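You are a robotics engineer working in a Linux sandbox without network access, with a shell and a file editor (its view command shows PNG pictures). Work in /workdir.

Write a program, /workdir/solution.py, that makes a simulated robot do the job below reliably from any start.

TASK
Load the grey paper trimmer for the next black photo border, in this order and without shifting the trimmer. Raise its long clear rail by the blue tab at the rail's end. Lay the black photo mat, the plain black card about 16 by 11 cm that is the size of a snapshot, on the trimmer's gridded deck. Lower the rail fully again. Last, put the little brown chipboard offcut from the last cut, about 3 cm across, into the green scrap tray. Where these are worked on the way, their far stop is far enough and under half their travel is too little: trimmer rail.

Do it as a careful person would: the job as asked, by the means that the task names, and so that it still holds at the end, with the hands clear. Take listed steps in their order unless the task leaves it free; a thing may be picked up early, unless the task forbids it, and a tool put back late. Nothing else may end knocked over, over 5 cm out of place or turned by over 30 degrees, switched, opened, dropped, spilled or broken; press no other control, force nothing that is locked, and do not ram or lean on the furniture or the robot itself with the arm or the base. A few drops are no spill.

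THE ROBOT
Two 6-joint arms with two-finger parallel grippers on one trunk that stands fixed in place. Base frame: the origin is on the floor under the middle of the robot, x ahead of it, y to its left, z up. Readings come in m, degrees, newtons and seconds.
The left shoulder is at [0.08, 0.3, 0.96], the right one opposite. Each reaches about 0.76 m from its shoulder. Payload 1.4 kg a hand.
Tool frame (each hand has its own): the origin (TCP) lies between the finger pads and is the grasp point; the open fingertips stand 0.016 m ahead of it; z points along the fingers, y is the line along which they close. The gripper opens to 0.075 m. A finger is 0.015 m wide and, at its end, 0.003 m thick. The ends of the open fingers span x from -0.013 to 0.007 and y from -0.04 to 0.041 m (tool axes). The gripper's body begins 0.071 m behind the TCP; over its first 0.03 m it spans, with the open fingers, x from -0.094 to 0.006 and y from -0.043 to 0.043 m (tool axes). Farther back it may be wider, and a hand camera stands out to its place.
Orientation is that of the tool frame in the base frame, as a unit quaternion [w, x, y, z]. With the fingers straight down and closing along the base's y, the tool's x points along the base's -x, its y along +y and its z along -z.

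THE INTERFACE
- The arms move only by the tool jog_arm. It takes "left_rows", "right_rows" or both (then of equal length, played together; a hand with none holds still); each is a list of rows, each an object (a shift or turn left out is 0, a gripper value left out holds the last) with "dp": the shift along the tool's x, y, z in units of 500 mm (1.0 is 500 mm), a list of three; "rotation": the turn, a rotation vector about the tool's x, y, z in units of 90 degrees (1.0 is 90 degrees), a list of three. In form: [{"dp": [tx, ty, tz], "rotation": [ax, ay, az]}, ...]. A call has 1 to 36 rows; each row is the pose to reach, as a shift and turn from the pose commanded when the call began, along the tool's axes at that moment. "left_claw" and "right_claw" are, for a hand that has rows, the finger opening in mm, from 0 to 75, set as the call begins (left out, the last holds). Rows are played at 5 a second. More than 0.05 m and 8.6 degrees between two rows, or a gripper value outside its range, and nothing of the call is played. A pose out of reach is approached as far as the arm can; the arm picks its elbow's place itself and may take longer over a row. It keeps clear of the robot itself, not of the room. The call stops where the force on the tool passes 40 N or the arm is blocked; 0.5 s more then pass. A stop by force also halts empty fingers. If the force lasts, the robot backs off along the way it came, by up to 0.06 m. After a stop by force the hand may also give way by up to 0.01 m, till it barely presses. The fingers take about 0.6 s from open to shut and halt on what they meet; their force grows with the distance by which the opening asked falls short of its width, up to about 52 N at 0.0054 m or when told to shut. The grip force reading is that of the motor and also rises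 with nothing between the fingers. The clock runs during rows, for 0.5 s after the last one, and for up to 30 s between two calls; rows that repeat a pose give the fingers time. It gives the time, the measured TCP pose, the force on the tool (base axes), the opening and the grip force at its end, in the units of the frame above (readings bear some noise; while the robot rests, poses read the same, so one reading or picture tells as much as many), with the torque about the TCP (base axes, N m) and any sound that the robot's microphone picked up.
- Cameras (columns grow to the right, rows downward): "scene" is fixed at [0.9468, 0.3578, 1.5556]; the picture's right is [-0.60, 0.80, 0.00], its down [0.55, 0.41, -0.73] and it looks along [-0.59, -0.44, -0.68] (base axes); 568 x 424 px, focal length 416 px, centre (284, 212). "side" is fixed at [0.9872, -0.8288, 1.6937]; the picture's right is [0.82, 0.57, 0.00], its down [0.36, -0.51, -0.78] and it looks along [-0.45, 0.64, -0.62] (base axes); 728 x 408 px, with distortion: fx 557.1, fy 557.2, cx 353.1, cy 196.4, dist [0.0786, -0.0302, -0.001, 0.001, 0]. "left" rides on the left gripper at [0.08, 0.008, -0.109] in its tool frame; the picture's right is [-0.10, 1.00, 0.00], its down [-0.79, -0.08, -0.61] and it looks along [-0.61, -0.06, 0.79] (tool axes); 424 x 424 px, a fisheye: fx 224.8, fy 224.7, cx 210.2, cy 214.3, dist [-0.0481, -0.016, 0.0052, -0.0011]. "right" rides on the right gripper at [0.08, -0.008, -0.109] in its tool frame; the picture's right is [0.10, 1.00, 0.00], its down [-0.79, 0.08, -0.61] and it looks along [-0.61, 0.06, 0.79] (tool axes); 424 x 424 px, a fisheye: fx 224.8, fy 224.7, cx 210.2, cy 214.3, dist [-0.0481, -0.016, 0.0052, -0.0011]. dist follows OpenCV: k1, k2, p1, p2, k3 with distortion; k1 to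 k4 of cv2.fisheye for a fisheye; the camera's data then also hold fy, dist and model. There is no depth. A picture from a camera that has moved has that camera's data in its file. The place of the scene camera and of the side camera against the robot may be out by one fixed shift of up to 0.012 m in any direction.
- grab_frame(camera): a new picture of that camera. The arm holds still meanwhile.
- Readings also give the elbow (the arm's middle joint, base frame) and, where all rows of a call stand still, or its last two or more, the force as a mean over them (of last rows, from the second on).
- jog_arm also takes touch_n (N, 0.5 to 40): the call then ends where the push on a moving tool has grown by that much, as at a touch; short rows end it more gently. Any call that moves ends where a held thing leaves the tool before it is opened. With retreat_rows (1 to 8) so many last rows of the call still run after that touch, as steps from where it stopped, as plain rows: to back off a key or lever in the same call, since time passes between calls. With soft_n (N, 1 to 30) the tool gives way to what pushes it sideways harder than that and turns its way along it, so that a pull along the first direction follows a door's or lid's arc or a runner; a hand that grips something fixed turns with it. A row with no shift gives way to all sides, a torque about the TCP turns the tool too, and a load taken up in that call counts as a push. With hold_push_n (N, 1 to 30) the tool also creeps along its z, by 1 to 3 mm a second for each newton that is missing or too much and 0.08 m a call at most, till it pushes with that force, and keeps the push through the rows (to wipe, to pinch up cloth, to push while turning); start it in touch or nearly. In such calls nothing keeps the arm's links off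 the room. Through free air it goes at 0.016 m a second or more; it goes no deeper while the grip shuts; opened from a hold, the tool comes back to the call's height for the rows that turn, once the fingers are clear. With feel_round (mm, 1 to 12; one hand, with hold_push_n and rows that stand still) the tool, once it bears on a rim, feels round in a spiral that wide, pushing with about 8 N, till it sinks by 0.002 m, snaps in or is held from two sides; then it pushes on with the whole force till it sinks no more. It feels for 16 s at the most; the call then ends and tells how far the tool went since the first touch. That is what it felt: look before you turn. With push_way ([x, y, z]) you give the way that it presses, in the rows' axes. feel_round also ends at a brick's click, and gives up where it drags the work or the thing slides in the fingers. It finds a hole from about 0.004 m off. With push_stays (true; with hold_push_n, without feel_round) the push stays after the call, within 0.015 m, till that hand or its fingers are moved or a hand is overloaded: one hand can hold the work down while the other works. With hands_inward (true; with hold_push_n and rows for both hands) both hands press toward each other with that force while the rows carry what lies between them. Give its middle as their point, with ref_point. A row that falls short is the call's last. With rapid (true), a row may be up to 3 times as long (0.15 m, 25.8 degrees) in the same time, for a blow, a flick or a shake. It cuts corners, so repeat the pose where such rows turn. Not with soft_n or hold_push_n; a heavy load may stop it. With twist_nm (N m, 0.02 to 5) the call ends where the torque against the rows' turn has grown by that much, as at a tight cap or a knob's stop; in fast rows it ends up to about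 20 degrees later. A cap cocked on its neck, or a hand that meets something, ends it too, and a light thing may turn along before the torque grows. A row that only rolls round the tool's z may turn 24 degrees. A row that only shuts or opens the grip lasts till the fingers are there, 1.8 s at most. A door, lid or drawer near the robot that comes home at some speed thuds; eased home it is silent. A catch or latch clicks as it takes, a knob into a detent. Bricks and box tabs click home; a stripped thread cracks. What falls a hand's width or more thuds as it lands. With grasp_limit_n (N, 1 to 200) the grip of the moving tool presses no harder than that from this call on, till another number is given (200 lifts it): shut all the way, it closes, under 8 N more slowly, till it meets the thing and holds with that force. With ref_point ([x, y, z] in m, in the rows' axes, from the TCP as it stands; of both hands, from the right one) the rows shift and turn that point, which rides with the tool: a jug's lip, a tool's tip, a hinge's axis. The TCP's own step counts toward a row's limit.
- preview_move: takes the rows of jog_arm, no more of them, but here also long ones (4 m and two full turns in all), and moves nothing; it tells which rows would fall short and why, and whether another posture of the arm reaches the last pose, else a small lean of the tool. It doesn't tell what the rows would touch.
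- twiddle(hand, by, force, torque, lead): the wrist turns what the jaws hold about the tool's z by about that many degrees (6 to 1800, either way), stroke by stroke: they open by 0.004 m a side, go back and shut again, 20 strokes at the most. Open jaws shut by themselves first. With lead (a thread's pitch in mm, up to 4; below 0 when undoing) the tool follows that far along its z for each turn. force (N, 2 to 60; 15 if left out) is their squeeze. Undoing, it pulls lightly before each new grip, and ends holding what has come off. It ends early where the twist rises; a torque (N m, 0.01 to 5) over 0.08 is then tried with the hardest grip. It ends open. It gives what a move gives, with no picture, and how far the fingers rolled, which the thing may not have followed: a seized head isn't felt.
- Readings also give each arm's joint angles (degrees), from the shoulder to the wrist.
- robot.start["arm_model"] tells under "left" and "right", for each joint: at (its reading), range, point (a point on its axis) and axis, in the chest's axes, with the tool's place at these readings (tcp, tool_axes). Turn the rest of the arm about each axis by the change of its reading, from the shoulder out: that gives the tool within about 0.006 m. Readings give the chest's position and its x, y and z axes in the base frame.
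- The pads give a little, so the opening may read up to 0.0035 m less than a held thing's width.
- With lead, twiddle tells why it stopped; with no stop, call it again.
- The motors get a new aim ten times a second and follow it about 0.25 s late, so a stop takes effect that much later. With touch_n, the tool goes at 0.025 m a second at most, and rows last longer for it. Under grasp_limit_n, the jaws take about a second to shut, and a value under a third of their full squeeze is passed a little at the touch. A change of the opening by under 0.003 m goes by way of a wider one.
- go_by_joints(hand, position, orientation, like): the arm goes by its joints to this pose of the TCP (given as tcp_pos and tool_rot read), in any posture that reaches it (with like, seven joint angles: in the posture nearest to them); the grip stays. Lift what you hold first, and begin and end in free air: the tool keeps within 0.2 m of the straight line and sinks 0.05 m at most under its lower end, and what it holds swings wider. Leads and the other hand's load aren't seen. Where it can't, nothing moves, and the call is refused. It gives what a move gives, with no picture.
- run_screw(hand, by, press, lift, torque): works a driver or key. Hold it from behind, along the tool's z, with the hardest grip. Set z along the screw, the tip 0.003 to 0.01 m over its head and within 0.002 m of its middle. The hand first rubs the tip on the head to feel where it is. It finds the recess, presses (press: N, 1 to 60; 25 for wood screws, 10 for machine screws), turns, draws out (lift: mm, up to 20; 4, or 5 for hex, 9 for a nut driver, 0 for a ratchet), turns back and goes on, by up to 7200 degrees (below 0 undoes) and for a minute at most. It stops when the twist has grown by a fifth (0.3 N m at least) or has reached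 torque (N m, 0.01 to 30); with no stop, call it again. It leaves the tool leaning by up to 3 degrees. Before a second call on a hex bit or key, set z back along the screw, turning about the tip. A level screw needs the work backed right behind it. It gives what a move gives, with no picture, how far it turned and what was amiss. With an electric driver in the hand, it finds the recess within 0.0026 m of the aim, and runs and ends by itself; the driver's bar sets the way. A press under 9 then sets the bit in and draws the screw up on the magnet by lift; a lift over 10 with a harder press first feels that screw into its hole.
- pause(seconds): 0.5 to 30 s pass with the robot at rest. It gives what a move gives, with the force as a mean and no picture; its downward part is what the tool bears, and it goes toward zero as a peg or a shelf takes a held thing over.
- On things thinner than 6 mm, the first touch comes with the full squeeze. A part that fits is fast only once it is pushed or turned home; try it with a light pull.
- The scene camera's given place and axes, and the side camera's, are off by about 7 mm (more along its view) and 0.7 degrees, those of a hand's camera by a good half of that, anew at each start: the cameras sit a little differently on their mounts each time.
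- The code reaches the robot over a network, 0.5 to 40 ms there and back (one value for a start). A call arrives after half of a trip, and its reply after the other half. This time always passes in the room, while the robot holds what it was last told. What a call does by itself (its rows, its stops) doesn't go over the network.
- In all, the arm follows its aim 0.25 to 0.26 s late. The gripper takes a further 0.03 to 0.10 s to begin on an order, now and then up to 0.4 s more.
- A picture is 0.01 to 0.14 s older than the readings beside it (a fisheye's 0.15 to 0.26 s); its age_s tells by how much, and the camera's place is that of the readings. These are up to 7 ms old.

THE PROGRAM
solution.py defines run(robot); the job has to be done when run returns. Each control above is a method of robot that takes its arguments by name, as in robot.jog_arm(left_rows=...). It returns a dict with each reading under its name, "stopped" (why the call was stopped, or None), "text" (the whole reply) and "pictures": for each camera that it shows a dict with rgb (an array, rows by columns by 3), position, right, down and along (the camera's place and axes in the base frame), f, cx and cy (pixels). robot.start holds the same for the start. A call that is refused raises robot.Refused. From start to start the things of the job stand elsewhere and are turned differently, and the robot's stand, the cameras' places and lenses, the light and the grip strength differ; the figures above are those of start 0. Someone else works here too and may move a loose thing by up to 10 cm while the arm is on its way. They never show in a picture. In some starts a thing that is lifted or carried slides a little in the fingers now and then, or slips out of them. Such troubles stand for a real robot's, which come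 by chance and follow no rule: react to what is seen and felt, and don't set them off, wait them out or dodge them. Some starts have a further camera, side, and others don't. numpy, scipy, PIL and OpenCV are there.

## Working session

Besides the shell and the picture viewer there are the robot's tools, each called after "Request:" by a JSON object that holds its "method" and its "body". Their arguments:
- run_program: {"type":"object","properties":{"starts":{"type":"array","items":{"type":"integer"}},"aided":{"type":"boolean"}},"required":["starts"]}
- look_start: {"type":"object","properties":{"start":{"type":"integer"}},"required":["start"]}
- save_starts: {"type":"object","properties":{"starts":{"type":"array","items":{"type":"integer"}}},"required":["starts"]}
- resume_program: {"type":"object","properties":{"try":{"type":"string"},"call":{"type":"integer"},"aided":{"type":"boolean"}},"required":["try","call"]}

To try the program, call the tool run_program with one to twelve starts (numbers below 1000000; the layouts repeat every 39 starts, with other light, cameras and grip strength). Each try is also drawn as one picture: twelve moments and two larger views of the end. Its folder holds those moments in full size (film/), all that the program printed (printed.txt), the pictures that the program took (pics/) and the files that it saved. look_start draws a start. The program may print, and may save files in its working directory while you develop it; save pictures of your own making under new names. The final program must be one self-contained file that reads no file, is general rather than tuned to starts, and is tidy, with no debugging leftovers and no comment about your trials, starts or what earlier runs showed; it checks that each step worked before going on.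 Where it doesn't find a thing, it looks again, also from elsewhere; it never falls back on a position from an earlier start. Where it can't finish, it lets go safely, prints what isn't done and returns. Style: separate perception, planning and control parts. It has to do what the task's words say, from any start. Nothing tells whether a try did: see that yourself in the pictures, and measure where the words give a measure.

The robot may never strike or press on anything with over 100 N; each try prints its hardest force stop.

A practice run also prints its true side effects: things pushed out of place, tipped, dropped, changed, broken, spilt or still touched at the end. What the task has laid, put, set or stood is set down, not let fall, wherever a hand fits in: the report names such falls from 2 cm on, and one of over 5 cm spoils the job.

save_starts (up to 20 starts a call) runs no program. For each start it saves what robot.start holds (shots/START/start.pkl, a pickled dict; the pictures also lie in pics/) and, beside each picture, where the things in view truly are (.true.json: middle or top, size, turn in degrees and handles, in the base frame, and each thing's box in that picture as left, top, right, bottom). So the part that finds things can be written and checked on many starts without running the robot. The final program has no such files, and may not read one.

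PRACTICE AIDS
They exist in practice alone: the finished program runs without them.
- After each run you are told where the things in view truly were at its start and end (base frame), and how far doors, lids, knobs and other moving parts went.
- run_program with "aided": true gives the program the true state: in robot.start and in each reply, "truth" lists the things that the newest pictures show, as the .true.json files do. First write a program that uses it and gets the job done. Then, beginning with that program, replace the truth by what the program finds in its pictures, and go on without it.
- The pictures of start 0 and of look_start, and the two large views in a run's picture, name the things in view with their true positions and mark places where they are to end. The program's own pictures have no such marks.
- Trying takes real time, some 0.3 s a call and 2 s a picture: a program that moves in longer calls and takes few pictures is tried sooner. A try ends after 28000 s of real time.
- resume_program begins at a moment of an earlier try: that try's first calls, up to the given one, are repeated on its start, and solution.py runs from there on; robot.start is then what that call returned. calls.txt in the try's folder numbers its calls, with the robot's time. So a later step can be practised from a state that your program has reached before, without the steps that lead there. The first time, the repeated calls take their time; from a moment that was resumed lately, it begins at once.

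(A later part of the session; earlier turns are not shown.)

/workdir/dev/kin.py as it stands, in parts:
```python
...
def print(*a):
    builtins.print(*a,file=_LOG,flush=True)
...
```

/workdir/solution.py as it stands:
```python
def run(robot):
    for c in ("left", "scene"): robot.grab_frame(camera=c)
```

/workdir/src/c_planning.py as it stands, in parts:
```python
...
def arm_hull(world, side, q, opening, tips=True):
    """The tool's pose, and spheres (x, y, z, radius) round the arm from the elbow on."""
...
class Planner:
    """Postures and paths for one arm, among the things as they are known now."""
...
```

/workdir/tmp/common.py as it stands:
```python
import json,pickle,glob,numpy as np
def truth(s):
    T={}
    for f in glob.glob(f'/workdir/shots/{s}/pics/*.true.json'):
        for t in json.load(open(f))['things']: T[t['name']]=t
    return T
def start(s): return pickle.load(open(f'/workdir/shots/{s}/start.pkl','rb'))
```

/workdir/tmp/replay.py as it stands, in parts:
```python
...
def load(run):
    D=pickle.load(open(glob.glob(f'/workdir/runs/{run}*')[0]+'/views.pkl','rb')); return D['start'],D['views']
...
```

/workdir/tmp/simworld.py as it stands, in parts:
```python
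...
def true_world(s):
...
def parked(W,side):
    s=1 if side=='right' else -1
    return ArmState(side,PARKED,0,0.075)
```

```bash
cd /workdir && cat src/d_control.py; cat dev/harness.py
```

```text
# ======================================================================================
# Control
# ======================================================================================

class Arm:
    """Drives one arm along paths in joint space, making up for the joints' friction."""

    STIFFNESS = np.array([80, 80, 80, 10, 10, 10])
    FRICTION = np.array([0.28, 0.35, 0.25, 0.03, 0.045, 0.05])
    LEVERS = np.array([0.6, 0.6, 0.45, 0.25, 0.18, 0.06])

    def __init__(self, robot, side, kinematics):
        self.robot, self.side, self.kinematics = robot, side, kinematics
        self.note(robot.start)
        self.aim = self.command = self.q
        self.commanded_pose, self.commanded_opening = read_pose(robot.start, side), self.opening

    def note(self, reading):
        q = np.radians(reading[self.side + "_joint angles"])[Kinematics.MOVING]
        tool, _, jacobian = self.kinematics.chain(q)
        J, miss = jacobian[:3], reading[self.side + "_tcp_pos"] - tool.p
        self.q = q + J.T @ np.linalg.solve(J @ J.T + 0.02 * np.eye(3), miss)
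        self.opening = reading[self.side + "_grip_width"]

    @property
    def state(self):
        return ArmState(self.side, self.q, np.tanh((self.q - self.command) / 0.002), self.opening)

    def friction_lag(self, q):
        """How far each joint trails its command while it moves."""
        load = np.abs(self.kinematics.weight_torques(*self.kinematics.chain(q)))
        return (self.FRICTION + 0.065 * load) / self.STIFFNESS

    def swing_to(self, q):
        """Let the robot find its own way to a posture in free air."""
        pose = self.kinematics.forward(q)
        x, y, z, w = Rotation.from_matrix(pose.R).as_quat().tolist()
        reply = self.robot.go_by_joints(hand=self.side, position=pose.p.tolist(),
                                        orientation=[w, x, y, z],
                                        like=np.degrees(np.insert(q, 2, 0)).tolist())
        self.aim = q
        return self.conclude(reply, q)

    def conclude(self, reply, command):
        """Take in the reply to a move. Tells whether the move ran to its end."""
        self.note(reply)
        if reply["stopped"] or "commanded pose is now" in reply["text"]:
            self.aim = self.command = self.q
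            self.commanded_pose = read_pose(reply, self.side)
            return False
        self.command, self.commanded_pose = command, self.kinematics.forward(command)
        return True

    def play(self, commands, **options):
        for first in range(0, len(commands), 36):
            batch, origin = commands[first:first + 36], self.commanded_pose.inverse()
            steps = [origin @ self.kinematics.forward(q) for q in batch]
            rows = [{"dp": (step.p / 0.5).tolist(),
                     "rotation": (turn_vector(step.R) / (np.pi / 2)).tolist()} for step in steps]
            if not self.conclude(self.robot.jog_arm(**{self.side + "_rows": rows}, **options), batch[-1]):
                return False
        return True

    @property
    def holding(self):
        return self.commanded_opening == 0 and self.opening > 0.0006

    def claw(self, opening, force=200):
        """The options of a move that also sets the fingers."""
        self.commanded_opening = opening
        return {self.side + "_claw": float(1000 * min(opening, WIDE_OPEN)), "grasp_limit_n": force}

    def grip(self, opening, force=200):
        if opening != self.commanded_opening:
            self.play([self.command] * 6, **self.claw(opening, force))

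    def rest(self):
        self.note(self.robot.pause(seconds=1.0))

    def timed(self, waypoints, speed):
        """The path from the present aim as one posture a row, easing in and out."""
        knots = np.array([self.aim, *waypoints])
        fine = np.vstack([np.linspace(a, b, 8) for a, b in zip(knots, knots[1:])])
        poses = [self.kinematics.forward(q) for q in fine]
        twists = np.array([a.twist_to(b) for a, b in zip(poses, poses[1:])])
        rows = np.max([np.linalg.norm(twists[:, :3], axis=1) / (0.2 * speed),
                       np.linalg.norm(twists[:, 3:], axis=1) / min(1.2 * speed, 5 * DEG),
                       np.abs(np.diff(fine, axis=0)).max(1) / (6 * DEG)], axis=0)
        clock = np.r_[0, np.cumsum(rows + 1e-9)]
        pace = np.r_[0.5, np.ones(int(clock[-1])), 0.5, 0.2]
        times = np.cumsum(pace) / pace.sum() * clock[-1]
        return np.column_stack([np.interp(times, clock, column) for column in fine.T])

    def follow(self, waypoints, speed=0.13, press=0.0, **options):
        """Go through the postures, the fingertips pressing down with `press` newtons."""
        lead, commands = self.command - self.aim, []
        for q in self.timed(waypoints, speed):
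            lag = self.friction_lag(q)
            lead = (lead.clip(-lag, lag) + 12 * (q - self.aim)).clip(-lag, lag)
            commands.append(q + lead - press * self.kinematics.chain(q)[2][2] / self.STIFFNESS)
            self.aim = q
        return self.play(commands + commands[-1:], **options)


# ---------------------------------------------------------------- dev harness
import pickle as _pk, time as _time, traceback as _tb, sys as _sys, copy as _copy
np.set_printoptions(suppress=True, linewidth=200, precision=1)
_LOG = open("log.txt", "w"); _S = dict(n=0, t=0, truth={}, views=[], worker=None)
def log(*a): print(f"[{_S['n']:3d} {_S['t']:5.0f}]", *a, file=_LOG, flush=True)
def _where():
    f = _sys._getframe(2); names = []
    while f and f.f_code.co_name != "run": names.append(f.f_code.co_name); f = f.f_back
    return ">".join(n for n in names[::-1] if n not in ("play", "_w", "<listcomp>", "follow", "accomplish", "<lambda>", "advance_mat", "mat_lies_on_deck", "offcut_lies_in_tray"))[-40:]
class _Robot:
    def __init__(s, r): s.r = r; s.start = r.start; s.Refused = r.Refused
    def __getattr__(s, name):
        def _w(**kw):
            out = getattr(s.r, name)(**kw); _S['n'] += 1; _S['t'] = out.get('t', _S['t']); _S['last'] = out
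            if name == "grab_frame": _S['pic'] = out['pictures'][kw['camera']]
            if name == "grab_frame" and out.get('truth'):
                for t in out['truth']:
                    if t['name'] in ("trimmer rail", "black photo mat", "chipboard offcut", "trimmer deck", "green scrap tray"):
                        d = {k: t[k] for k in ("centre", "top", "now", "yaw", "top_z", "tilt") if k in t and not (k == "centre" and "now" in t)}
                        if 'own_corners' in t:
                            c = np.array(t['own_corners']); d['yaw'] = round(float(np.degrees(np.arctan2(*(c[1]-c[0])[1::-1])))); d['cz'] = [round((z-0.76)*1000) for z in c[:, 2].tolist()]
                        if _S['truth'].get(t['name']) != d: _S['truth'][t['name']] = d; log("   TRUE", t['name'], d)
            return out
        return _w
_conclude = Arm.conclude
def _c(self, reply, command):
    aim = self.aim; ok = _conclude(self, reply, command); W = _S['worker'].world
    e = (self.kinematics.forward(self.q)(FINGERTIP) - self.kinematics.forward(aim)(FINGERTIP)) * 1e3
    tip = W.tool(self.state)(FINGERTIP)
    if "trimmer" in W.slots: T = W.pose("trimmer"); T = Pose.flat(*T.p[:2], T.yaw, W.table_z); tip = T.local(tip); e = e @ T.R
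    log(_where(), self.side[0], "tip", tip * 1e3, "miss", e, "F", reply[self.side + "_force"], "w", round(self.opening * 1e3, 1), reply[self.side + "_grip_force"], "" if ok else "STOP " + str(reply["stopped"] or reply["text"][:300]))
    return ok
Arm.conclude = _c
_absorb = World.absorb
def _a(self, view, names):
    b = view.on_hand and "trimmer" in self.slots and self.pose("trimmer").local(self.tool(view.arm)(FINGERTIP))
    r = _absorb(self, view, names)
    log("   absorb", view.name, "".join(n[0] for n in names), "->", "".join(n[0] for n in r), "" if b is False else (self.pose("trimmer").local(self.tool(view.arm)(FINGERTIP)) - b) * 1e3)
    return r
World.absorb = _a
_picture = Worker.picture
def _p(self, camera):
    v = _picture(self, camera); W = self.world
    _S['views'].append(dict(n=_S['n'], where=_where(), name=camera, pic=_S['pic'], arm=v.arm and tuple(v.arm), spheres=v.spheres, truth=dict(_S['truth']),
        world={k: (("P", x.p, x.R) if isinstance(x, Pose) else _copy.deepcopy(x)) for k, x in vars(W).items() if k not in ("kinematics", "mounts")}))
    return v
Worker.picture = _p
_init = Worker.__init__
def _i(self, robot): _init(self, robot); _S['worker'] = self
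Worker.__init__ = _i
def _fmt(r):
    if isinstance(r, Pose):
        T = _S['worker'].world.pose("trimmer"); return f"P{T.local(r.p)[:2]*1e3} {(r.yaw-T.yaw)/DEG:.0f}"
    if isinstance(r, Goal): return f"G{-np.degrees(np.arcsin(r.R[2,2])):.0f}"
    if isinstance(r, (tuple, list)) and len(r) > 5: return _fmt(r[:1]) + f"..{len(r)}"
    if isinstance(r, (tuple, list)) and len(r) < 6: return "(" + ", ".join(map(_fmt, r)) + ")"
    if isinstance(r, (float, np.floating)): return f"{r:.3f}"
    return str(r)[:40].replace("\n", "")
def _spy(name):
    f = globals()[name]
    def _w(*a, **k):
        t0 = _time.process_time(); r = f(*a, **k); log("  ", name, "=>", _fmt(r), f"{_time.process_time()-t0:.1f}s"); return r
    globals()[name] = _w
for _n in [n for n in list(globals()) if n.startswith(("find_", "measure_", "plan_", "offcut_cand")) and n not in ("plan_swing", "plan_slide", "find_offcut")]: _spy(_n)
_run = run
def run(robot):
    t0 = _time.process_time()
    try: _run(_Robot(robot))
    except Exception: log(_tb.format_exc()); print(_tb.format_exc()[-600:])
    log("END cpu", round(_time.process_time() - t0))
    _pk.dump(dict(start={k: v for k, v in robot.start.items()}, views=_S['views']), open("views.pkl", "wb"))
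```

```bash
cd /workdir && cat src/e_job.py
```

```text
# ======================================================================================
# Job
# ======================================================================================

LANDMARKS = ("trimmer", "mat", "edge", "fingers")


def required(result, complaint):
    if not result:
        raise Setback(complaint)
    return result


class Worker:
    """The robot at the table: its arms, its cameras and what it knows."""

    def __init__(self, robot):
        self.robot, self.world = robot, World(robot.start)
        self.arms = {side: Arm(robot, side, self.world.kinematics[side]) for side in SIDES}
        self.arm = self.arms["left"]
        self.fixed_cameras = [name for name in robot.start["pictures"] if name not in SIDES]
        self.foot = FINGERTIP  # the lowest point of what is held, in the tool frame

    def planner(self, side=None):
        side = side or self.arm.side
        return Planner(self.world, side, self.arms[SIDES[1 - SIDES.index(side)]].state)

    def travel(self, q):
        """Go to a posture through free air."""
        for _ in range(2):
            path = self.planner().transit(self.arm.aim, q, self.arm.opening)
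            if path is not None and self.arm.follow(path, 0.2):
                return
        raise Setback("the arm finds no free way")

    def trace(self, goals, speed=0.06, **options):
        """Move along straight lines through the goals."""
        postures = required(self.planner().along(goals, self.arm.aim), "a move is out of reach")
        required(self.arm.follow([p.q for p in postures], speed, **options), "a move was cut short")

    def approach(self, start, goal):
        """Move to a goal accurately: stop on the way, and make up for the miss found there.
        Gives the goal as it was amended."""
        halt = start.towards(goal, 0.6)
        self.trace([start, halt], 0.03)
        meant = self.world.corrected(self.arm.side, self.arm.aim)[0]
        miss = self.world.tool(self.arm.state)(goal.spot) - meant(goal.spot)
        goal = goal.shifted(-0.8 * miss.clip(-0.005, 0.005))
        self.trace([halt, goal], 0.02)
        return goal

    def back_off(self):
        """Set down whatever is held, and draw the hand back into free air."""
        def here(spot):
            tool = self.world.tool(self.arm.state)
            return Goal(tool(spot), tool.R, self.arm.opening, spot, (3, 3, 3), 0.003)

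        def go(goal):
            self.arm.follow([self.planner().solve(goal, self.arm.aim).q], 0.04)

        self.arm.rest()
        if self.arm.holding:
            goal = here(self.foot)
            go(goal._replace(point=self.world.ground(goal.point) + TRAY_FLOOR * UP))
            self.arm.grip(self.arm.opening + 0.014)
        goal = here(FINGERTIP)
        go(goal.shifted(0.03 * UP - 0.04 * goal.R[:, 2]))

    def picture(self, camera):
        arm = self.arms.get(camera)
        view = View(camera, self.robot.grab_frame(camera=camera)["pictures"][camera],
                    arm and arm.state)
        self.world.place_camera(view)
        if arm:
            view.hide_own_gripper(self.world.mount(camera))
        for other in self.arms.values():
            if other is not arm:
                tool, hull = arm_hull(self.world, other.side, other.q, other.opening)
                view.spheres += [*zip(hull[:, :3], hull[:, 3]), (tool([-0.01, 0, -0.03]), 0.055)]
        return view

    def overview(self):
        return [self.picture(camera) for camera in self.fixed_cameras]

    def glance(self, names=LANDMARKS):
        """A picture from the hand as it stands, which also refines the estimate."""
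        view = self.picture(self.arm.side)
        view.confirmed = self.world.absorb(view, names)
        return view

    def look_at(self, point, distance=0.25, lean=15 * DEG, roll=0.0):
        """Bring the hand camera to a point. Gives its view in a list, empty if out of reach."""
        planner = self.planner()
        posture = planner.posture(look_goal(planner, point, distance, lean, roll))
        if not posture.feasible:
            return []
        self.travel(posture.q)
        if self.arm.opening < WIDE_OPEN - 0.005 and not self.arm.holding:
            self.arm.grip(WIDE_OPEN)
        return [self.glance()]

    def viewpoints(self, near):
        """Places to look at, all over the table within reach, beginning near a point."""
        steps = 0.13 * np.array(list(itertools.product(range(-5, 6), range(-5, 6), [0])))
        points = near + np.array(sorted(steps, key=np.linalg.norm)) @ self.world.pose("trimmer").R.T
        points[:, 2] = self.world.table_z
        reach = np.linalg.norm((points - self.arm.kinematics.points[0])[:, :2], axis=1)
        useful = (reach > 0.2) & (reach < 0.75)
        if "edge" in self.world.slots:
            useful &= self.world.pose("edge").local(points)[:, 1] > 0
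        return [near, *points[1:][useful[1:]][:14]]


def survey(worker):
    """Find the things, and learn the arm's errors from pictures in varied postures."""
    world, views = worker.world, worker.overview()
    for arm in worker.arms.values():
        arm.swing_to(PARKED)
    views += worker.overview()
    required(find_trimmer(world, views) or find_trimmer(world, [*map(worker.picture, SIDES)]),
             "the trimmer was not found")
    views = views[len(worker.fixed_cameras):]
    for spot, lean, roll in (([0, 0], 25, 0), ([-0.05, -0.1], 30, -60), ([-0.1, 0.05], 5, 60),
                             ([-0.1, 0.1], 40, 0), ([-0.1, 0], 0, 0)):
        views += worker.look_at(world.pose("trimmer")([*spot, 0]), 0.28, lean * DEG, roll * DEG)
    find_tray(world, views)
    find_mat(world, views)
    views += locate_mat(worker)
    required(find_table_edge(world, views), "the table's edge was not found")
    find_offcut(world, views[-1:], world.pose("mat").p, 0.2)


def locate_mat(worker):
    """Measure the mat from close by, searching for it if need be. Gives the view of it."""
    world = worker.world
    for point in worker.viewpoints(world.pose("mat" if "mat" in world.slots else "trimmer").p):
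        views = worker.look_at(point, 0.25, 5 * DEG)
        seen = find_mat(world, views)
        if seen and np.linalg.norm(world.pose("mat").p - point) < 0.05:
            return views
        if seen or find_mat(world, views + worker.overview()):
            for roll in (0, 1, -1):
                views = worker.look_at(world.pose("mat").p, 0.25, 5 * DEG, roll)
                if find_mat(world, views):
                    return views
    raise Setback("the mat was not found")


def locate_tray(worker):
    """Measure the tray from close by, searching for it if need be. Gives the views of it."""
    world = worker.world
    for point in worker.viewpoints((world.tray or world.pose("trimmer")).p):
        views = worker.look_at(point, 0.25, 5 * DEG) + worker.overview()
        if find_tray(world, views):
            if np.linalg.norm(world.tray.p - point) > 0.05:
                views += worker.look_at(world.tray.p, 0.25, 5 * DEG)
                find_tray(world, views)
            return views
    raise Setback("the tray was not found")


def locate_offcut(worker):
    """Search the table for the offcut, and check each likely place from close by."""
    world, rejected = worker.world, []
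    for point in worker.viewpoints((world.offcut or world.tray).p):
        views = worker.look_at(point, 0.23)
        for likeness, pose in offcut_candidates(world, views, point, 0.22, count=3):
            if likeness < 0.025 or any(np.linalg.norm(pose.p - other) < 0.015 for other in rejected):
                continue
            close = [view for roll in (-0.6, 0.6) for view in worker.look_at(pose.p, 0.2, 10 * DEG, roll)]
            if find_offcut(world, close, pose.p):
                return
            rejected.append(pose.p)
    raise Setback("the offcut was not found")


def locate_rail(worker):
    """Measure the trimmer's place and the rail's angle, looking first where the tab should be."""
    world = worker.world
    world.loosen("trimmer", [0.002, 0.002, 0.01, 0, 0.002])
    worker.look_at(world.pose("trimmer")([0, -0.05, 0]), 0.27, 25 * DEG)
    expected = world.rail_angle
    for angle in (expected, 0, RAIL_TRAVEL, 0.75 * RAIL_TRAVEL):
        way_in = plan_swing(world.pose("trimmer"), angle, RAIL_TRAVEL - angle)[0]
        worker.travel(worker.planner().posture(way_in[0].shifted(-0.02 * world.pose("trimmer").R[:, 0])).q)
        found = measure_rail(world, [worker.glance(), *worker.overview()])
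        if found is not None:
            world.rail_angle = found.clip(0, RAIL_TRAVEL) if found > 0.8 * DEG else 0.0
            return world.rail_angle
    raise Setback("the rail's tab was not found")


def turn_rail(worker, end):
    world, arm, start = worker.world, worker.arm, worker.world.rail_angle
    way_in = plan_swing(world.pose("trimmer"), start, end)[0]
    worker.travel(worker.planner().posture(way_in[0]).q)
    arm.grip(2 * TAB_OPENING if start > UPRIGHT else TAB_OPENING)
    worker.trace(way_in[:-1])
    worker.glance()
    way_in, swing, way_out = plan_swing(world.pose("trimmer"), start, end)
    world.rail_angle = None
    try:
        at_tab = worker.approach(*way_in[-2:])
        arm.grip(TAB_OPENING)
        worker.trace([at_tab, *swing], 0.08)
        if end > UPRIGHT:
            arm.grip(2 * TAB_OPENING)
        worker.trace([swing[-1], *way_out], 0.05)
    finally:
        world.rail_angle = end


def slide_mat(worker, slide, press):
    world, goals = worker.world, slide.goals
    worker.travel(slide.q)
    if "mat" not in worker.glance().confirmed:
        was = world.pose("mat")
        find_mat(world, [worker.glance(), *worker.overview()])
        required(np.linalg.norm(world.pose("mat").p - was.p) < 0.015, "the mat has been moved")
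    worker.arm.grip(0, 10)
    worker.trace([goals[0].shifted(HOVER), goals[0]], 0.04)
    worker.trace(goals[:1], press=press)
    world.expect_mat(slide.target)
    worker.trace(goals, 0.04, press=press)
    worker.trace([goals[-1], goals[-1].shifted(HOVER)], 0.15)


def carry_mat(worker, pinch):
    world, arm = worker.world, worker.arm
    above, before, around = pinch.way_in
    arm.grip(around.opening)
    worker.travel(pinch.q)
    worker.glance()
    worker.trace([above, before], 0.05)
    worker.glance()
    world.loosen("mat", [0.005, 0.005, 0.05])
    amendment = worker.approach(before, around).point - around.point
    for stage in pinch.stages:
        arm.grip(stage.opening, 30) if stage is pinch.stages[0] else worker.trace([stage.shifted(amendment)], **arm.claw(stage.opening, 30))
    arm.rest()
    worker.glance([])
    required(arm.holding, "the fingers missed the mat")
    carry, way_out = required(plan_carry(worker.planner(), arm.aim, pinch.held), "the deck is out of reach")
    worker.foot = carry[0].spot
    worker.trace(carry)
    required(arm.holding, "the mat slipped out of the fingers")
    world.expect_mat(world.tool(arm.state) @ pinch.held)
    worker.trace(way_out[:2], 0.1, **arm.claw(way_out[0].opening))
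    arm.rest()
    worker.trace(way_out[1:], 0.05)


def mat_lies_on_deck(worker):
    locate_mat(worker)
    corners = worker.world.pose("mat")(centred_rectangle(MAT_SIZE))
    return outside(worker.world.pose("trimmer").local(corners), DECK_X, (DECK_Y[0], 0.135)).max() < -0.008


def advance_mat(worker):
    """Do the next thing that brings the mat nearer to its place on the deck."""
    planner = worker.planner()
    if slide := plan_slide_on_deck(planner):
        slide_mat(worker, slide, 1.5)
    elif pinch := plan_pinch(planner, worker.world.pose("mat")):
        carry_mat(worker, pinch)
    else:
        slide_mat(worker, required(plan_slide_to_edge(planner), "the mat cannot be slid to the edge"), 2.5)


def offcut_lies_in_tray(worker):
    return find_offcut_in_tray(worker.world, locate_tray(worker))


def pick_offcut(worker):
    world, arm = worker.world, worker.arm
    locate_offcut(worker)
    was, pick = world.offcut, required(plan_pick(worker.planner()), "the offcut is out of reach")
    worker.travel(pick.q)
    required(find_offcut(world, [worker.glance()], was.p, least=0.02)
             and np.linalg.norm(world.offcut.p - was.p) < 0.005
             and abs(wrapped(world.offcut.yaw - was.yaw, np.pi)) < 12 * DEG, "the offcut has been moved")
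    arm.grip(pick.goal.opening)
    goal = pick.goal._replace(point=world.offcut.p)
    goal = worker.approach(goal.shifted(HOVER), goal)
    worker.trace([goal], press=1.5)
    worker.glance([])
    worker.foot = FINGERTIP
    arm.grip(0, 10)
    required(arm.holding, "the fingers missed the offcut")
    worker.trace([goal, pick.goal.shifted(HOVER)], 0.05)
    required(arm.holding, "the offcut slipped out of the fingers")


def bin_offcut(worker):
    world, arm = worker.world, worker.arm
    pick_offcut(worker)
    for _ in range(3):
        was = world.tray
        here, above, down = required(plan_drop(worker.planner(), arm.aim), "the tray is out of reach")
        worker.trace([here, above])
        if not find_tray(world, [worker.glance(), *worker.overview()]):
            locate_tray(worker)
        elif np.linalg.norm(world.tray.p - was.p) < 0.012:
            worker.trace([above, down], 0.03)
            required(arm.holding, "the offcut slipped out of the fingers")
            arm.grip(arm.opening + 0.01)
            worker.trace([down, above], 0.05)
            return
    raise Setback("the tray has been moved")


STEPS = (
    ("raise the rail", lambda worker: locate_rail(worker) > RAIL_TRAVEL - 6 * DEG,
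     lambda worker: turn_rail(worker, RAIL_TRAVEL), 4),
    ("lay the mat on the deck", mat_lies_on_deck, advance_mat, 12),
    ("lower the rail", lambda worker: locate_rail(worker) == 0, lambda worker: turn_rail(worker, 0.0), 4),
    ("put the offcut into the tray", offcut_lies_in_tray, bin_offcut, 8),
)


def accomplish(worker, is_done, act, tries):
    """Look and act in turn until the pictures show that the step is done."""
    trouble = Setback("it did not succeed")
    for tries_left in range(tries, -1, -1):
        try:
            if is_done(worker):
                return
            if tries_left:
                act(worker)
        except (Setback, worker.robot.Refused) as error:
            log("SETBACK", error)
            trouble = error
            worker.back_off()
    raise trouble


def run(robot):
    worker, remaining = Worker(robot), list(STEPS)
    try:
        survey(worker)
        locate_offcut(worker)
        while remaining:
            accomplish(worker, *remaining[0][1:])
            remaining.pop(0)
        worker.travel(PARKED)
    except (Setback, robot.Refused) as error:
        for name, *_ in remaining:
            print(f"Not done: {name}")
        print(f"Stopped because {error}")
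```

```bash
cd /workdir/tmp && cat t5.py; cat ed.py; cat t_all.py; cat simworld.py; python - <<'E'
import json
d=json.load(open('../runs/015_start6/probe.json'))
print(len(d)); print(str(d[0])[:600])
for e in d[1:6]: print(len(e[0]), e[1][:400])
E
```

```text
from simworld import *
import json
W=true_world(6); P=Planner(W,'left',parked(W,'right')); K=W.kinematics['left']
def gaps(q):
    tool,hull=arm_hull(W,'left',q,0.075); b=np.abs((hull[:,:3]-P.centres)@P.axes)-P.halves
    return (np.linalg.norm(b.clip(0),axis=-1)+b.max(-1).clip(None,0)-hull[:,3])[:2]
rng=np.random.default_rng(1); jobs=[]
for base in ([-66,22,100,55,90,0],[0,22,100,55,90,0],[40,50,90,70,110,60],[40,50,90,70,110,-80],[50,50,80,0,100,-70]):
    b=np.radians(base); p0=K.forward(b); x,y,z,w=Rotation.from_matrix(p0.R).as_quat().tolist(); rays=[]
    while len(rays)<30:
        d=rng.normal(size=6)*[.4,.4,.5,.5,.5,.8]
        for t in np.arange(0.02,2,0.02):
            q=b+t*d
            if (q<P.low).any() or (q>P.high).any() or K.forward(q).p[2]<0.75: break
            if gaps(q).min()<-0.01:
                qs=[b+t*d*s for s in np.linspace(0,1,37)[1:]**0.6]
                st=[p0.inverse()@K.forward(q) for q in qs]
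                rays.append(([q.round(4).tolist() for q in qs],[{"dp":(s.p/0.5).round(5).tolist(),"rotation":(turn_vector(s.R)/(np.pi/2)).round(5).tolist()} for s in st])); break
    jobs.append((dict(hand='left',position=p0.p.tolist(),orientation=[w,x,y,z],like=np.insert(base,2,0).tolist()),rays))
open('/workdir/solution.py','w').write("JOBS="+repr(jobs)+'''
import json
def run(robot):
    out=[robot.start["text"]]
    for go,rays in JOBS:
        try: robot.go_by_joints(**go)
        except robot.Refused as e: print(e); continue
        for qs,rows in rays:
            try: out.append((qs,robot.preview_move(left_rows=rows)["text"]))
            except robot.Refused as e: out.append((qs,"REF "+str(e)))
    json.dump(out,open("probe.json","w"))
''')
def sub(p, a, b, new):
    p='/workdir/src/'+F[p]; s=open(p).read(); i=s.index(a); j=s.index(b,i) if b else len(s)
    open(p,'w').write(s[:i]+new+s[j:])
def rep(p, a, b):
    p='/workdir/src/'+F[p]; s=open(p).read(); assert s.count(a)==1,(a,s.count(a)); open(p,'w').write(s.replace(a,b))
F=dict(a='a_geometry.py',b='b_perception.py',c='c_planning.py',d='d_control.py',e='e_job.py')
from simworld import *
from multiprocessing import Pool
def one(s):
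    W=true_world(s); W.rail_angle=RAIL_TRAVEL; P=lambda: Planner(W,'left',parked(W,'right')); o=f"{s}:"
    if s in MATS:
        sl=plan_slide_to_edge(P())
        if sl:
            W.expect_mat(sl.target); p=plan_pinch(P(),W.pose('mat')); q=P().along([*p.way_in,*p.stages],p.q)
            c=q and plan_carry(P(),q[-1].q,p.held)
            o+=f" slide{len(sl.goals)} inc{np.degrees(np.arccos(abs(p.stages[0].R[2,1]))):.0f} path{bool(q)} carry{c and round((c[1][0].point-c[1][1].point)[2]*1e3)}"
        else: o+=" NOSLIDE"
        for a,b in((0,RAIL_TRAVEL),(RAIL_TRAVEL,0)):
            W.rail_angle=a; wi,sw,wo=plan_swing(W.pose('trimmer'),a,b); q=P().posture(wi[0]); W.rail_angle=None
            r=P().along(wi+sw+wo,q.q); o+=f" rail{q.feasible and r and round(np.degrees(min(x.q[2] for x in r)))}"
    W.rail_angle=0; k=plan_pick(P())
    if k:
        r=P().along([k.goal.shifted(HOVER),k.goal],k.q); d=plan_drop(P(),k.q)
        T=P().gaps(r[-1].q,0)[0]
        o+=f" open{k.goal.opening*1e3:.0f} lean{np.degrees(np.arccos(-T.R[2,2])):.0f} el{np.degrees(r[-1].q[2]):.0f}"+("" if d else " NODROP")
    else: o+=" NOPICK"
    return o
MATS=(6,15,21,0)
with Pool(2) as p: print(" | ".join(p.map(one,MATS,1)))
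import sys,time; sys.path[:0]=['/workdir/tmp']
from common import *
exec(''.join(open(f'/workdir/src/{n}.py').read() for n in('a_geometry','b_perception','c_planning')))
np.set_printoptions(suppress=True,linewidth=200,precision=0)
def true_world(s):
    st=start(s); t=truth(s); W=World(st); d=t['trimmer deck']
    W.declare('table',[0.76],[1e-3]); W.declare('trimmer',[*d['top'][:2],d['yaw']*DEG,0.0123,0.023],[1e-3]*5)
    tr=W.pose('trimmer'); W.declare('edge',[*tr([-0.237,-0.11,0])[:2],tr.yaw],[1e-3]*3)
    m=t.get('black photo mat'); c=np.array(m['own_corners']) if m else None
    W.declare('mat',[*(m['centre'] if m else tr([-0.237,0.03,0]))[:2],np.arctan2(*(c[1]-c[0])[1::-1]) if m else tr.yaw],[1e-3]*3)
    y=t['green scrap tray']; W.tray=Pose.flat(*y['centre'][:2],y['yaw']*DEG,0.76)
    o=t.get('chipboard offcut'); W.offcut=o and Pose.flat(*o['centre'][:2],o['yaw']*DEG,0.76)
    return W
def parked(W,side):
    s=1 if side=='right' else -1
    return ArmState(side,PARKED,0,0.075)
151
t: 306.3
left_tcp_pos: [0.1252, 0.4658, 0.8272]
left_tool_rot: [-0.009, -0.467, 0.884, -0.029]
left_force: [1.3, 4.3, -1.6]
left_ft_torque: [-0.06, -0.02, -0.03]
left_grip_width: 0.0746
left_grip_force: 0.1
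left_joint angles: [-67.4, 3.7, 0.0, 139.0, 40.3, 88.1, -11.8]
left_elbow: [0.074, 0.3341, 1.2232]
left hand out of reach, approached as far as the arm can: row 6 (row 6: the arm would meet the robot's body; short by 0.006 m and 4.0 degrees)
right_tcp_pos: [0.2511, -0.528, 1.1194]
right_tool_rot: [0.273, 0.402, 0.864, -0.127]
right_force: [0.1, 1.0, 0.9]
right_ft_torque: [-0.01, -0.01, 0.01
36 left hand would fall short: row 35, 36 (row 35: the arm would meet the robot's body; short by 0.004 m and 2.0 degrees; no clear posture reaches the last pose from here; it does with the tool turned by [-15.0, 20.0, -16.0] degrees about the base axes)
36 left hand would fall short: row 35, 36 (row 35: the arm would meet the robot's body; short by 0.005 m and 1.0 degrees; no clear posture reaches the last pose from here; it does with the tool turned by [-13.0, -6.0, -5.0] degrees about the base axes)
36 every row is in reach
36 left hand would fall short: row 29, 30, 31, 32, 33, 34, 35, 36 (row 29: the arm would meet the robot's body; short by 0.005 m and 1.0 degrees; no clear posture reaches the last pose from here)
36 left hand would fall short: row 30, 31, 32, 33, 34, 35, 36 (row 30: the arm would meet the robot's body; short by 0.003 m and 1.0 degrees; no clear posture reaches the last pose from here; it does with the tool turned by [-9.0, -10.0, -6.0] degrees about the base axes)
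```

```bash
cd /workdir/tmp && cat > t6.py <<'E'
from simworld import *
import json,re,collections
d=json.load(open('../runs/015_start6/probe.json'))[1:]
W=true_world(6); P=Planner(W,'left',parked(W,'right')); K=W.kinematics['left']
def gaps(q):
    tool,hull=arm_hull(W,'left',q,0.075); b=np.abs((hull[:,:3]-P.centres)@P.axes)-P.halves
    return (np.linalg.norm(b.clip(0),axis=-1)+b.max(-1).clip(None,0)-hull[:,3])[:2],hull
R=collections.defaultdict(list)
for qs,t in d:
    m=re.search(r"\(row (\d+): ([^;]*);",t)
    if not m:
        g,h=gaps(np.array(qs[-1])); i=np.unravel_index(g.argmin(),g.shape); R[(int(i[0]),int(i[1]))].append('ok'); continue
    q=np.array(qs[int(m[1])-1]); g,h=gaps(q); i=np.unravel_index(g.argmin(),g.shape)
    R[(int(i[0]),int(i[1]))].append(round(g.min()*1e3) if 'body' in m[2] else m[2][:12]+str(round(g.min()*1e3)))
    if g.min()>0.02: print(np.degrees(q), i, round(g.min()*1e3), m[2], h[i[1]]*1e3)
for k in sorted(R): print(k,R[k])
for q in([-67.4, 3.7, 139.0, 40.3, 88.1, -11.8],[-76,4,131,54,84,-17]):
    g,h=gaps(np.radians(q)); print(g*1e3); print(h[16]*1e3, K.points[0])
E
python t6.py
```

```text
[ 33.  49. 123.  63. 120. -70.] (np.int64(0), np.int64(13)) 22 the arm would meet the robot's body [197. 211. 814.  13.]
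[ 39.  63. 107.  77. 106. -54.] (np.int64(0), np.int64(14)) 20 the arm would meet the robot's body [185. 280. 808.   3.]
[ 68.  50.  86.  -0.  71. -60.] (np.int64(0), np.int64(13)) 23 the arm would meet the robot's body [ 190. -214.  888.   13.]
(0, 0) [4, -7, 2, 1, -5, 0]
(0, 1) [-4]
(0, 5) [15, 11]
(0, 6) [-9, -7, -9, -8, -8, -5, -7, 0, 0, -1, 5, 1, -4, 1, -2, 1, 1, 1, 0, 0, -3]
(0, 7) [-9, -9, -7, -10]
(0, 8) [-11, 0]
(0, 9) [9]
(0, 10) [-5, 11, 19, -1, 4, 1, 10, 9, 4]
(0, 11) [1]
(0, 13) [11, 17, 11, 22, 16, 15, 7, 9, 18, 8, 13, 15, 11, 23, 2, 8, 9, 2, 16, 10, 10]
(0, 14) [-1, -10, 2, -8, -9, -7, 3, -10, -7, 1, -1, -1, -7, 0, -4, -2, -2, -3, -1, 1, -2, 2, 0, 3, 6, 20, 13, 3, 20, -1, -4, -4]
(0, 15) [0, 1, -4]
(0, 16) ['ok', -1, 'ok', -6, -13, 'ok', 'ok', 'ok', 'ok', -11, -9, -7, 'ok', 'ok', 'ok', -9, 'ok', -8, -10, 'ok', -10, 'ok', -11, 'ok', -13, -14]
(0, 17) [-5]
(0, 19) ['ok']
(0, 20) [-9, -9, -10, -10, -14]
(0, 21) ['ok', 'ok']
(0, 22) ['the arm woul8', -5]
(1, 1) [1]
(1, 3) [4]
(1, 11) [5]
(1, 14) ['ok', 'ok']
(1, 16) [-9, 'ok', -6, 'ok', -9]
[[ 61.  82.  98.  54.  81. 110.  42.  43.  23.  35.  51.  35.  53.  84.  -3.  -4.  63.  72.  79.  68. 106. 142. 171. 198. 236. 276. 315.]
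 [148. 170. 185. 129. 162. 197. 140. 134. 101. 123. 143. 102. 140. 179. 108. 100.  32.  78. 162. 125. 128. 194. 139. 118. 120. 144. 181.]]
[ 67. 404. 950.  22.] [0. 0. 1.]
[[ 78.  96. 112.  82. 104. 131.  41.  47.  61.  63.  76.  74.  87. 108.   2.  15. 102. 108. 108. 102. 143. 176. 208. 223. 250. 283. 315.]
 [154. 176. 192. 140. 173. 206. 132. 136. 103. 124. 145. 110. 147. 185.  97. 100.  47.  94. 172. 140. 148. 213. 175. 149. 141. 153. 181.]]
[ 47. 419. 989.  22.] [0. 0. 1.]
```

```bash
cd /workdir/tmp && grep -c "out of reach" ../runs/01[0-3]*/calls.txt; cat > t7.py <<'E'
from simworld import *
import json,re,collections
from scipy.optimize import differential_evolution
d=json.load(open('../runs/015_start6/probe.json'))[1:]
W=true_world(6); P=Planner(W,'left',parked(W,'right')); K=W.kinematics['left']
def sd(pts):
    b=np.abs((pts-P.centres[:2])@P.axes[:2])-P.halves[:2]
    return (np.linalg.norm(b.clip(0),axis=-1)+b.max(-1).clip(None,0)).min(0)
D=[]
for qs,t in d:
    m=re.search(r"\(row (\d+): ([^;]*); short by ([\d.]+)",t)
    if m and 'body' not in m[2]: continue
    q=np.array(qs[int(m[1])-1] if m else qs[-1]); tool,h=arm_hull(W,'left',q,0.075)
    D.append((bool(m),(sd(h[:,:3])-h[:,3]).min(),tool.p,tool.R,float(m[3]) if m else 0))
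hit,g0,p,R,sh=map(np.array,zip(*D))
def g(x):
    o=g0
    for s in x.reshape(-1,4):
        for f in(1,-1): o=np.minimum(o,sd(p+R@(s[:3]*[1,f,1]))-s[3])
    return o
def cost(x):
    e=(g(x)+0.003)*1e3; e=np.where(hit,e,np.minimum(e,0)); return np.sqrt(e**2+4).sum()
for n in(1,2):
    r=differential_evolution(cost,[(-.15,.12),(0,.1),(-.25,0.02),(0.002,0.05)]*n,seed=0,tol=1e-4,maxiter=400)
    print(r.x*1e3,r.fun); print(np.sort(g(r.x)[hit])[-20:]*1e3, np.sort(g(r.x))[:10]*1e3)
print(np.sort(g0[hit])[-20:]*1e3,np.sort(g0)[:10]*1e3)
E
python t7.py
```

```text
../runs/010_start13/calls.txt:0
../runs/010_start2/calls.txt:0
../runs/011_start2/calls.txt:0
../runs/012_start2/calls.txt:0
../runs/013_start0/calls.txt:0
../runs/013_start15/calls.txt:0
../runs/013_start23/calls.txt:0
../runs/013_start6/calls.txt:0
[-81.  50. -61.  18.] 737.2258811729987
[1. 1. 1. 1. 1. 1. 1. 1. 1. 1. 2. 2. 2. 3. 3. 4. 4. 5. 5. 9.] [-14. -14. -13. -13. -13. -13. -12. -12. -12. -12.]
[-18.  32. -13.  22. -81.  50. -61.  18.] 707.2013321907895
[-0.  0.  0.  0.  0.  0.  0.  1.  1.  1.  1.  1.  1.  1.  1.  2.  2.  3.  4.  5.] [-14. -14. -13. -13. -13. -13. -12. -12. -12. -12.]
[10. 11. 11. 11. 11. 11. 13. 13. 15. 15. 15. 16. 16. 17. 18. 19. 20. 20. 22. 23.] [-14. -14. -13. -13. -13. -13. -12. -12. -12. -12.]
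```

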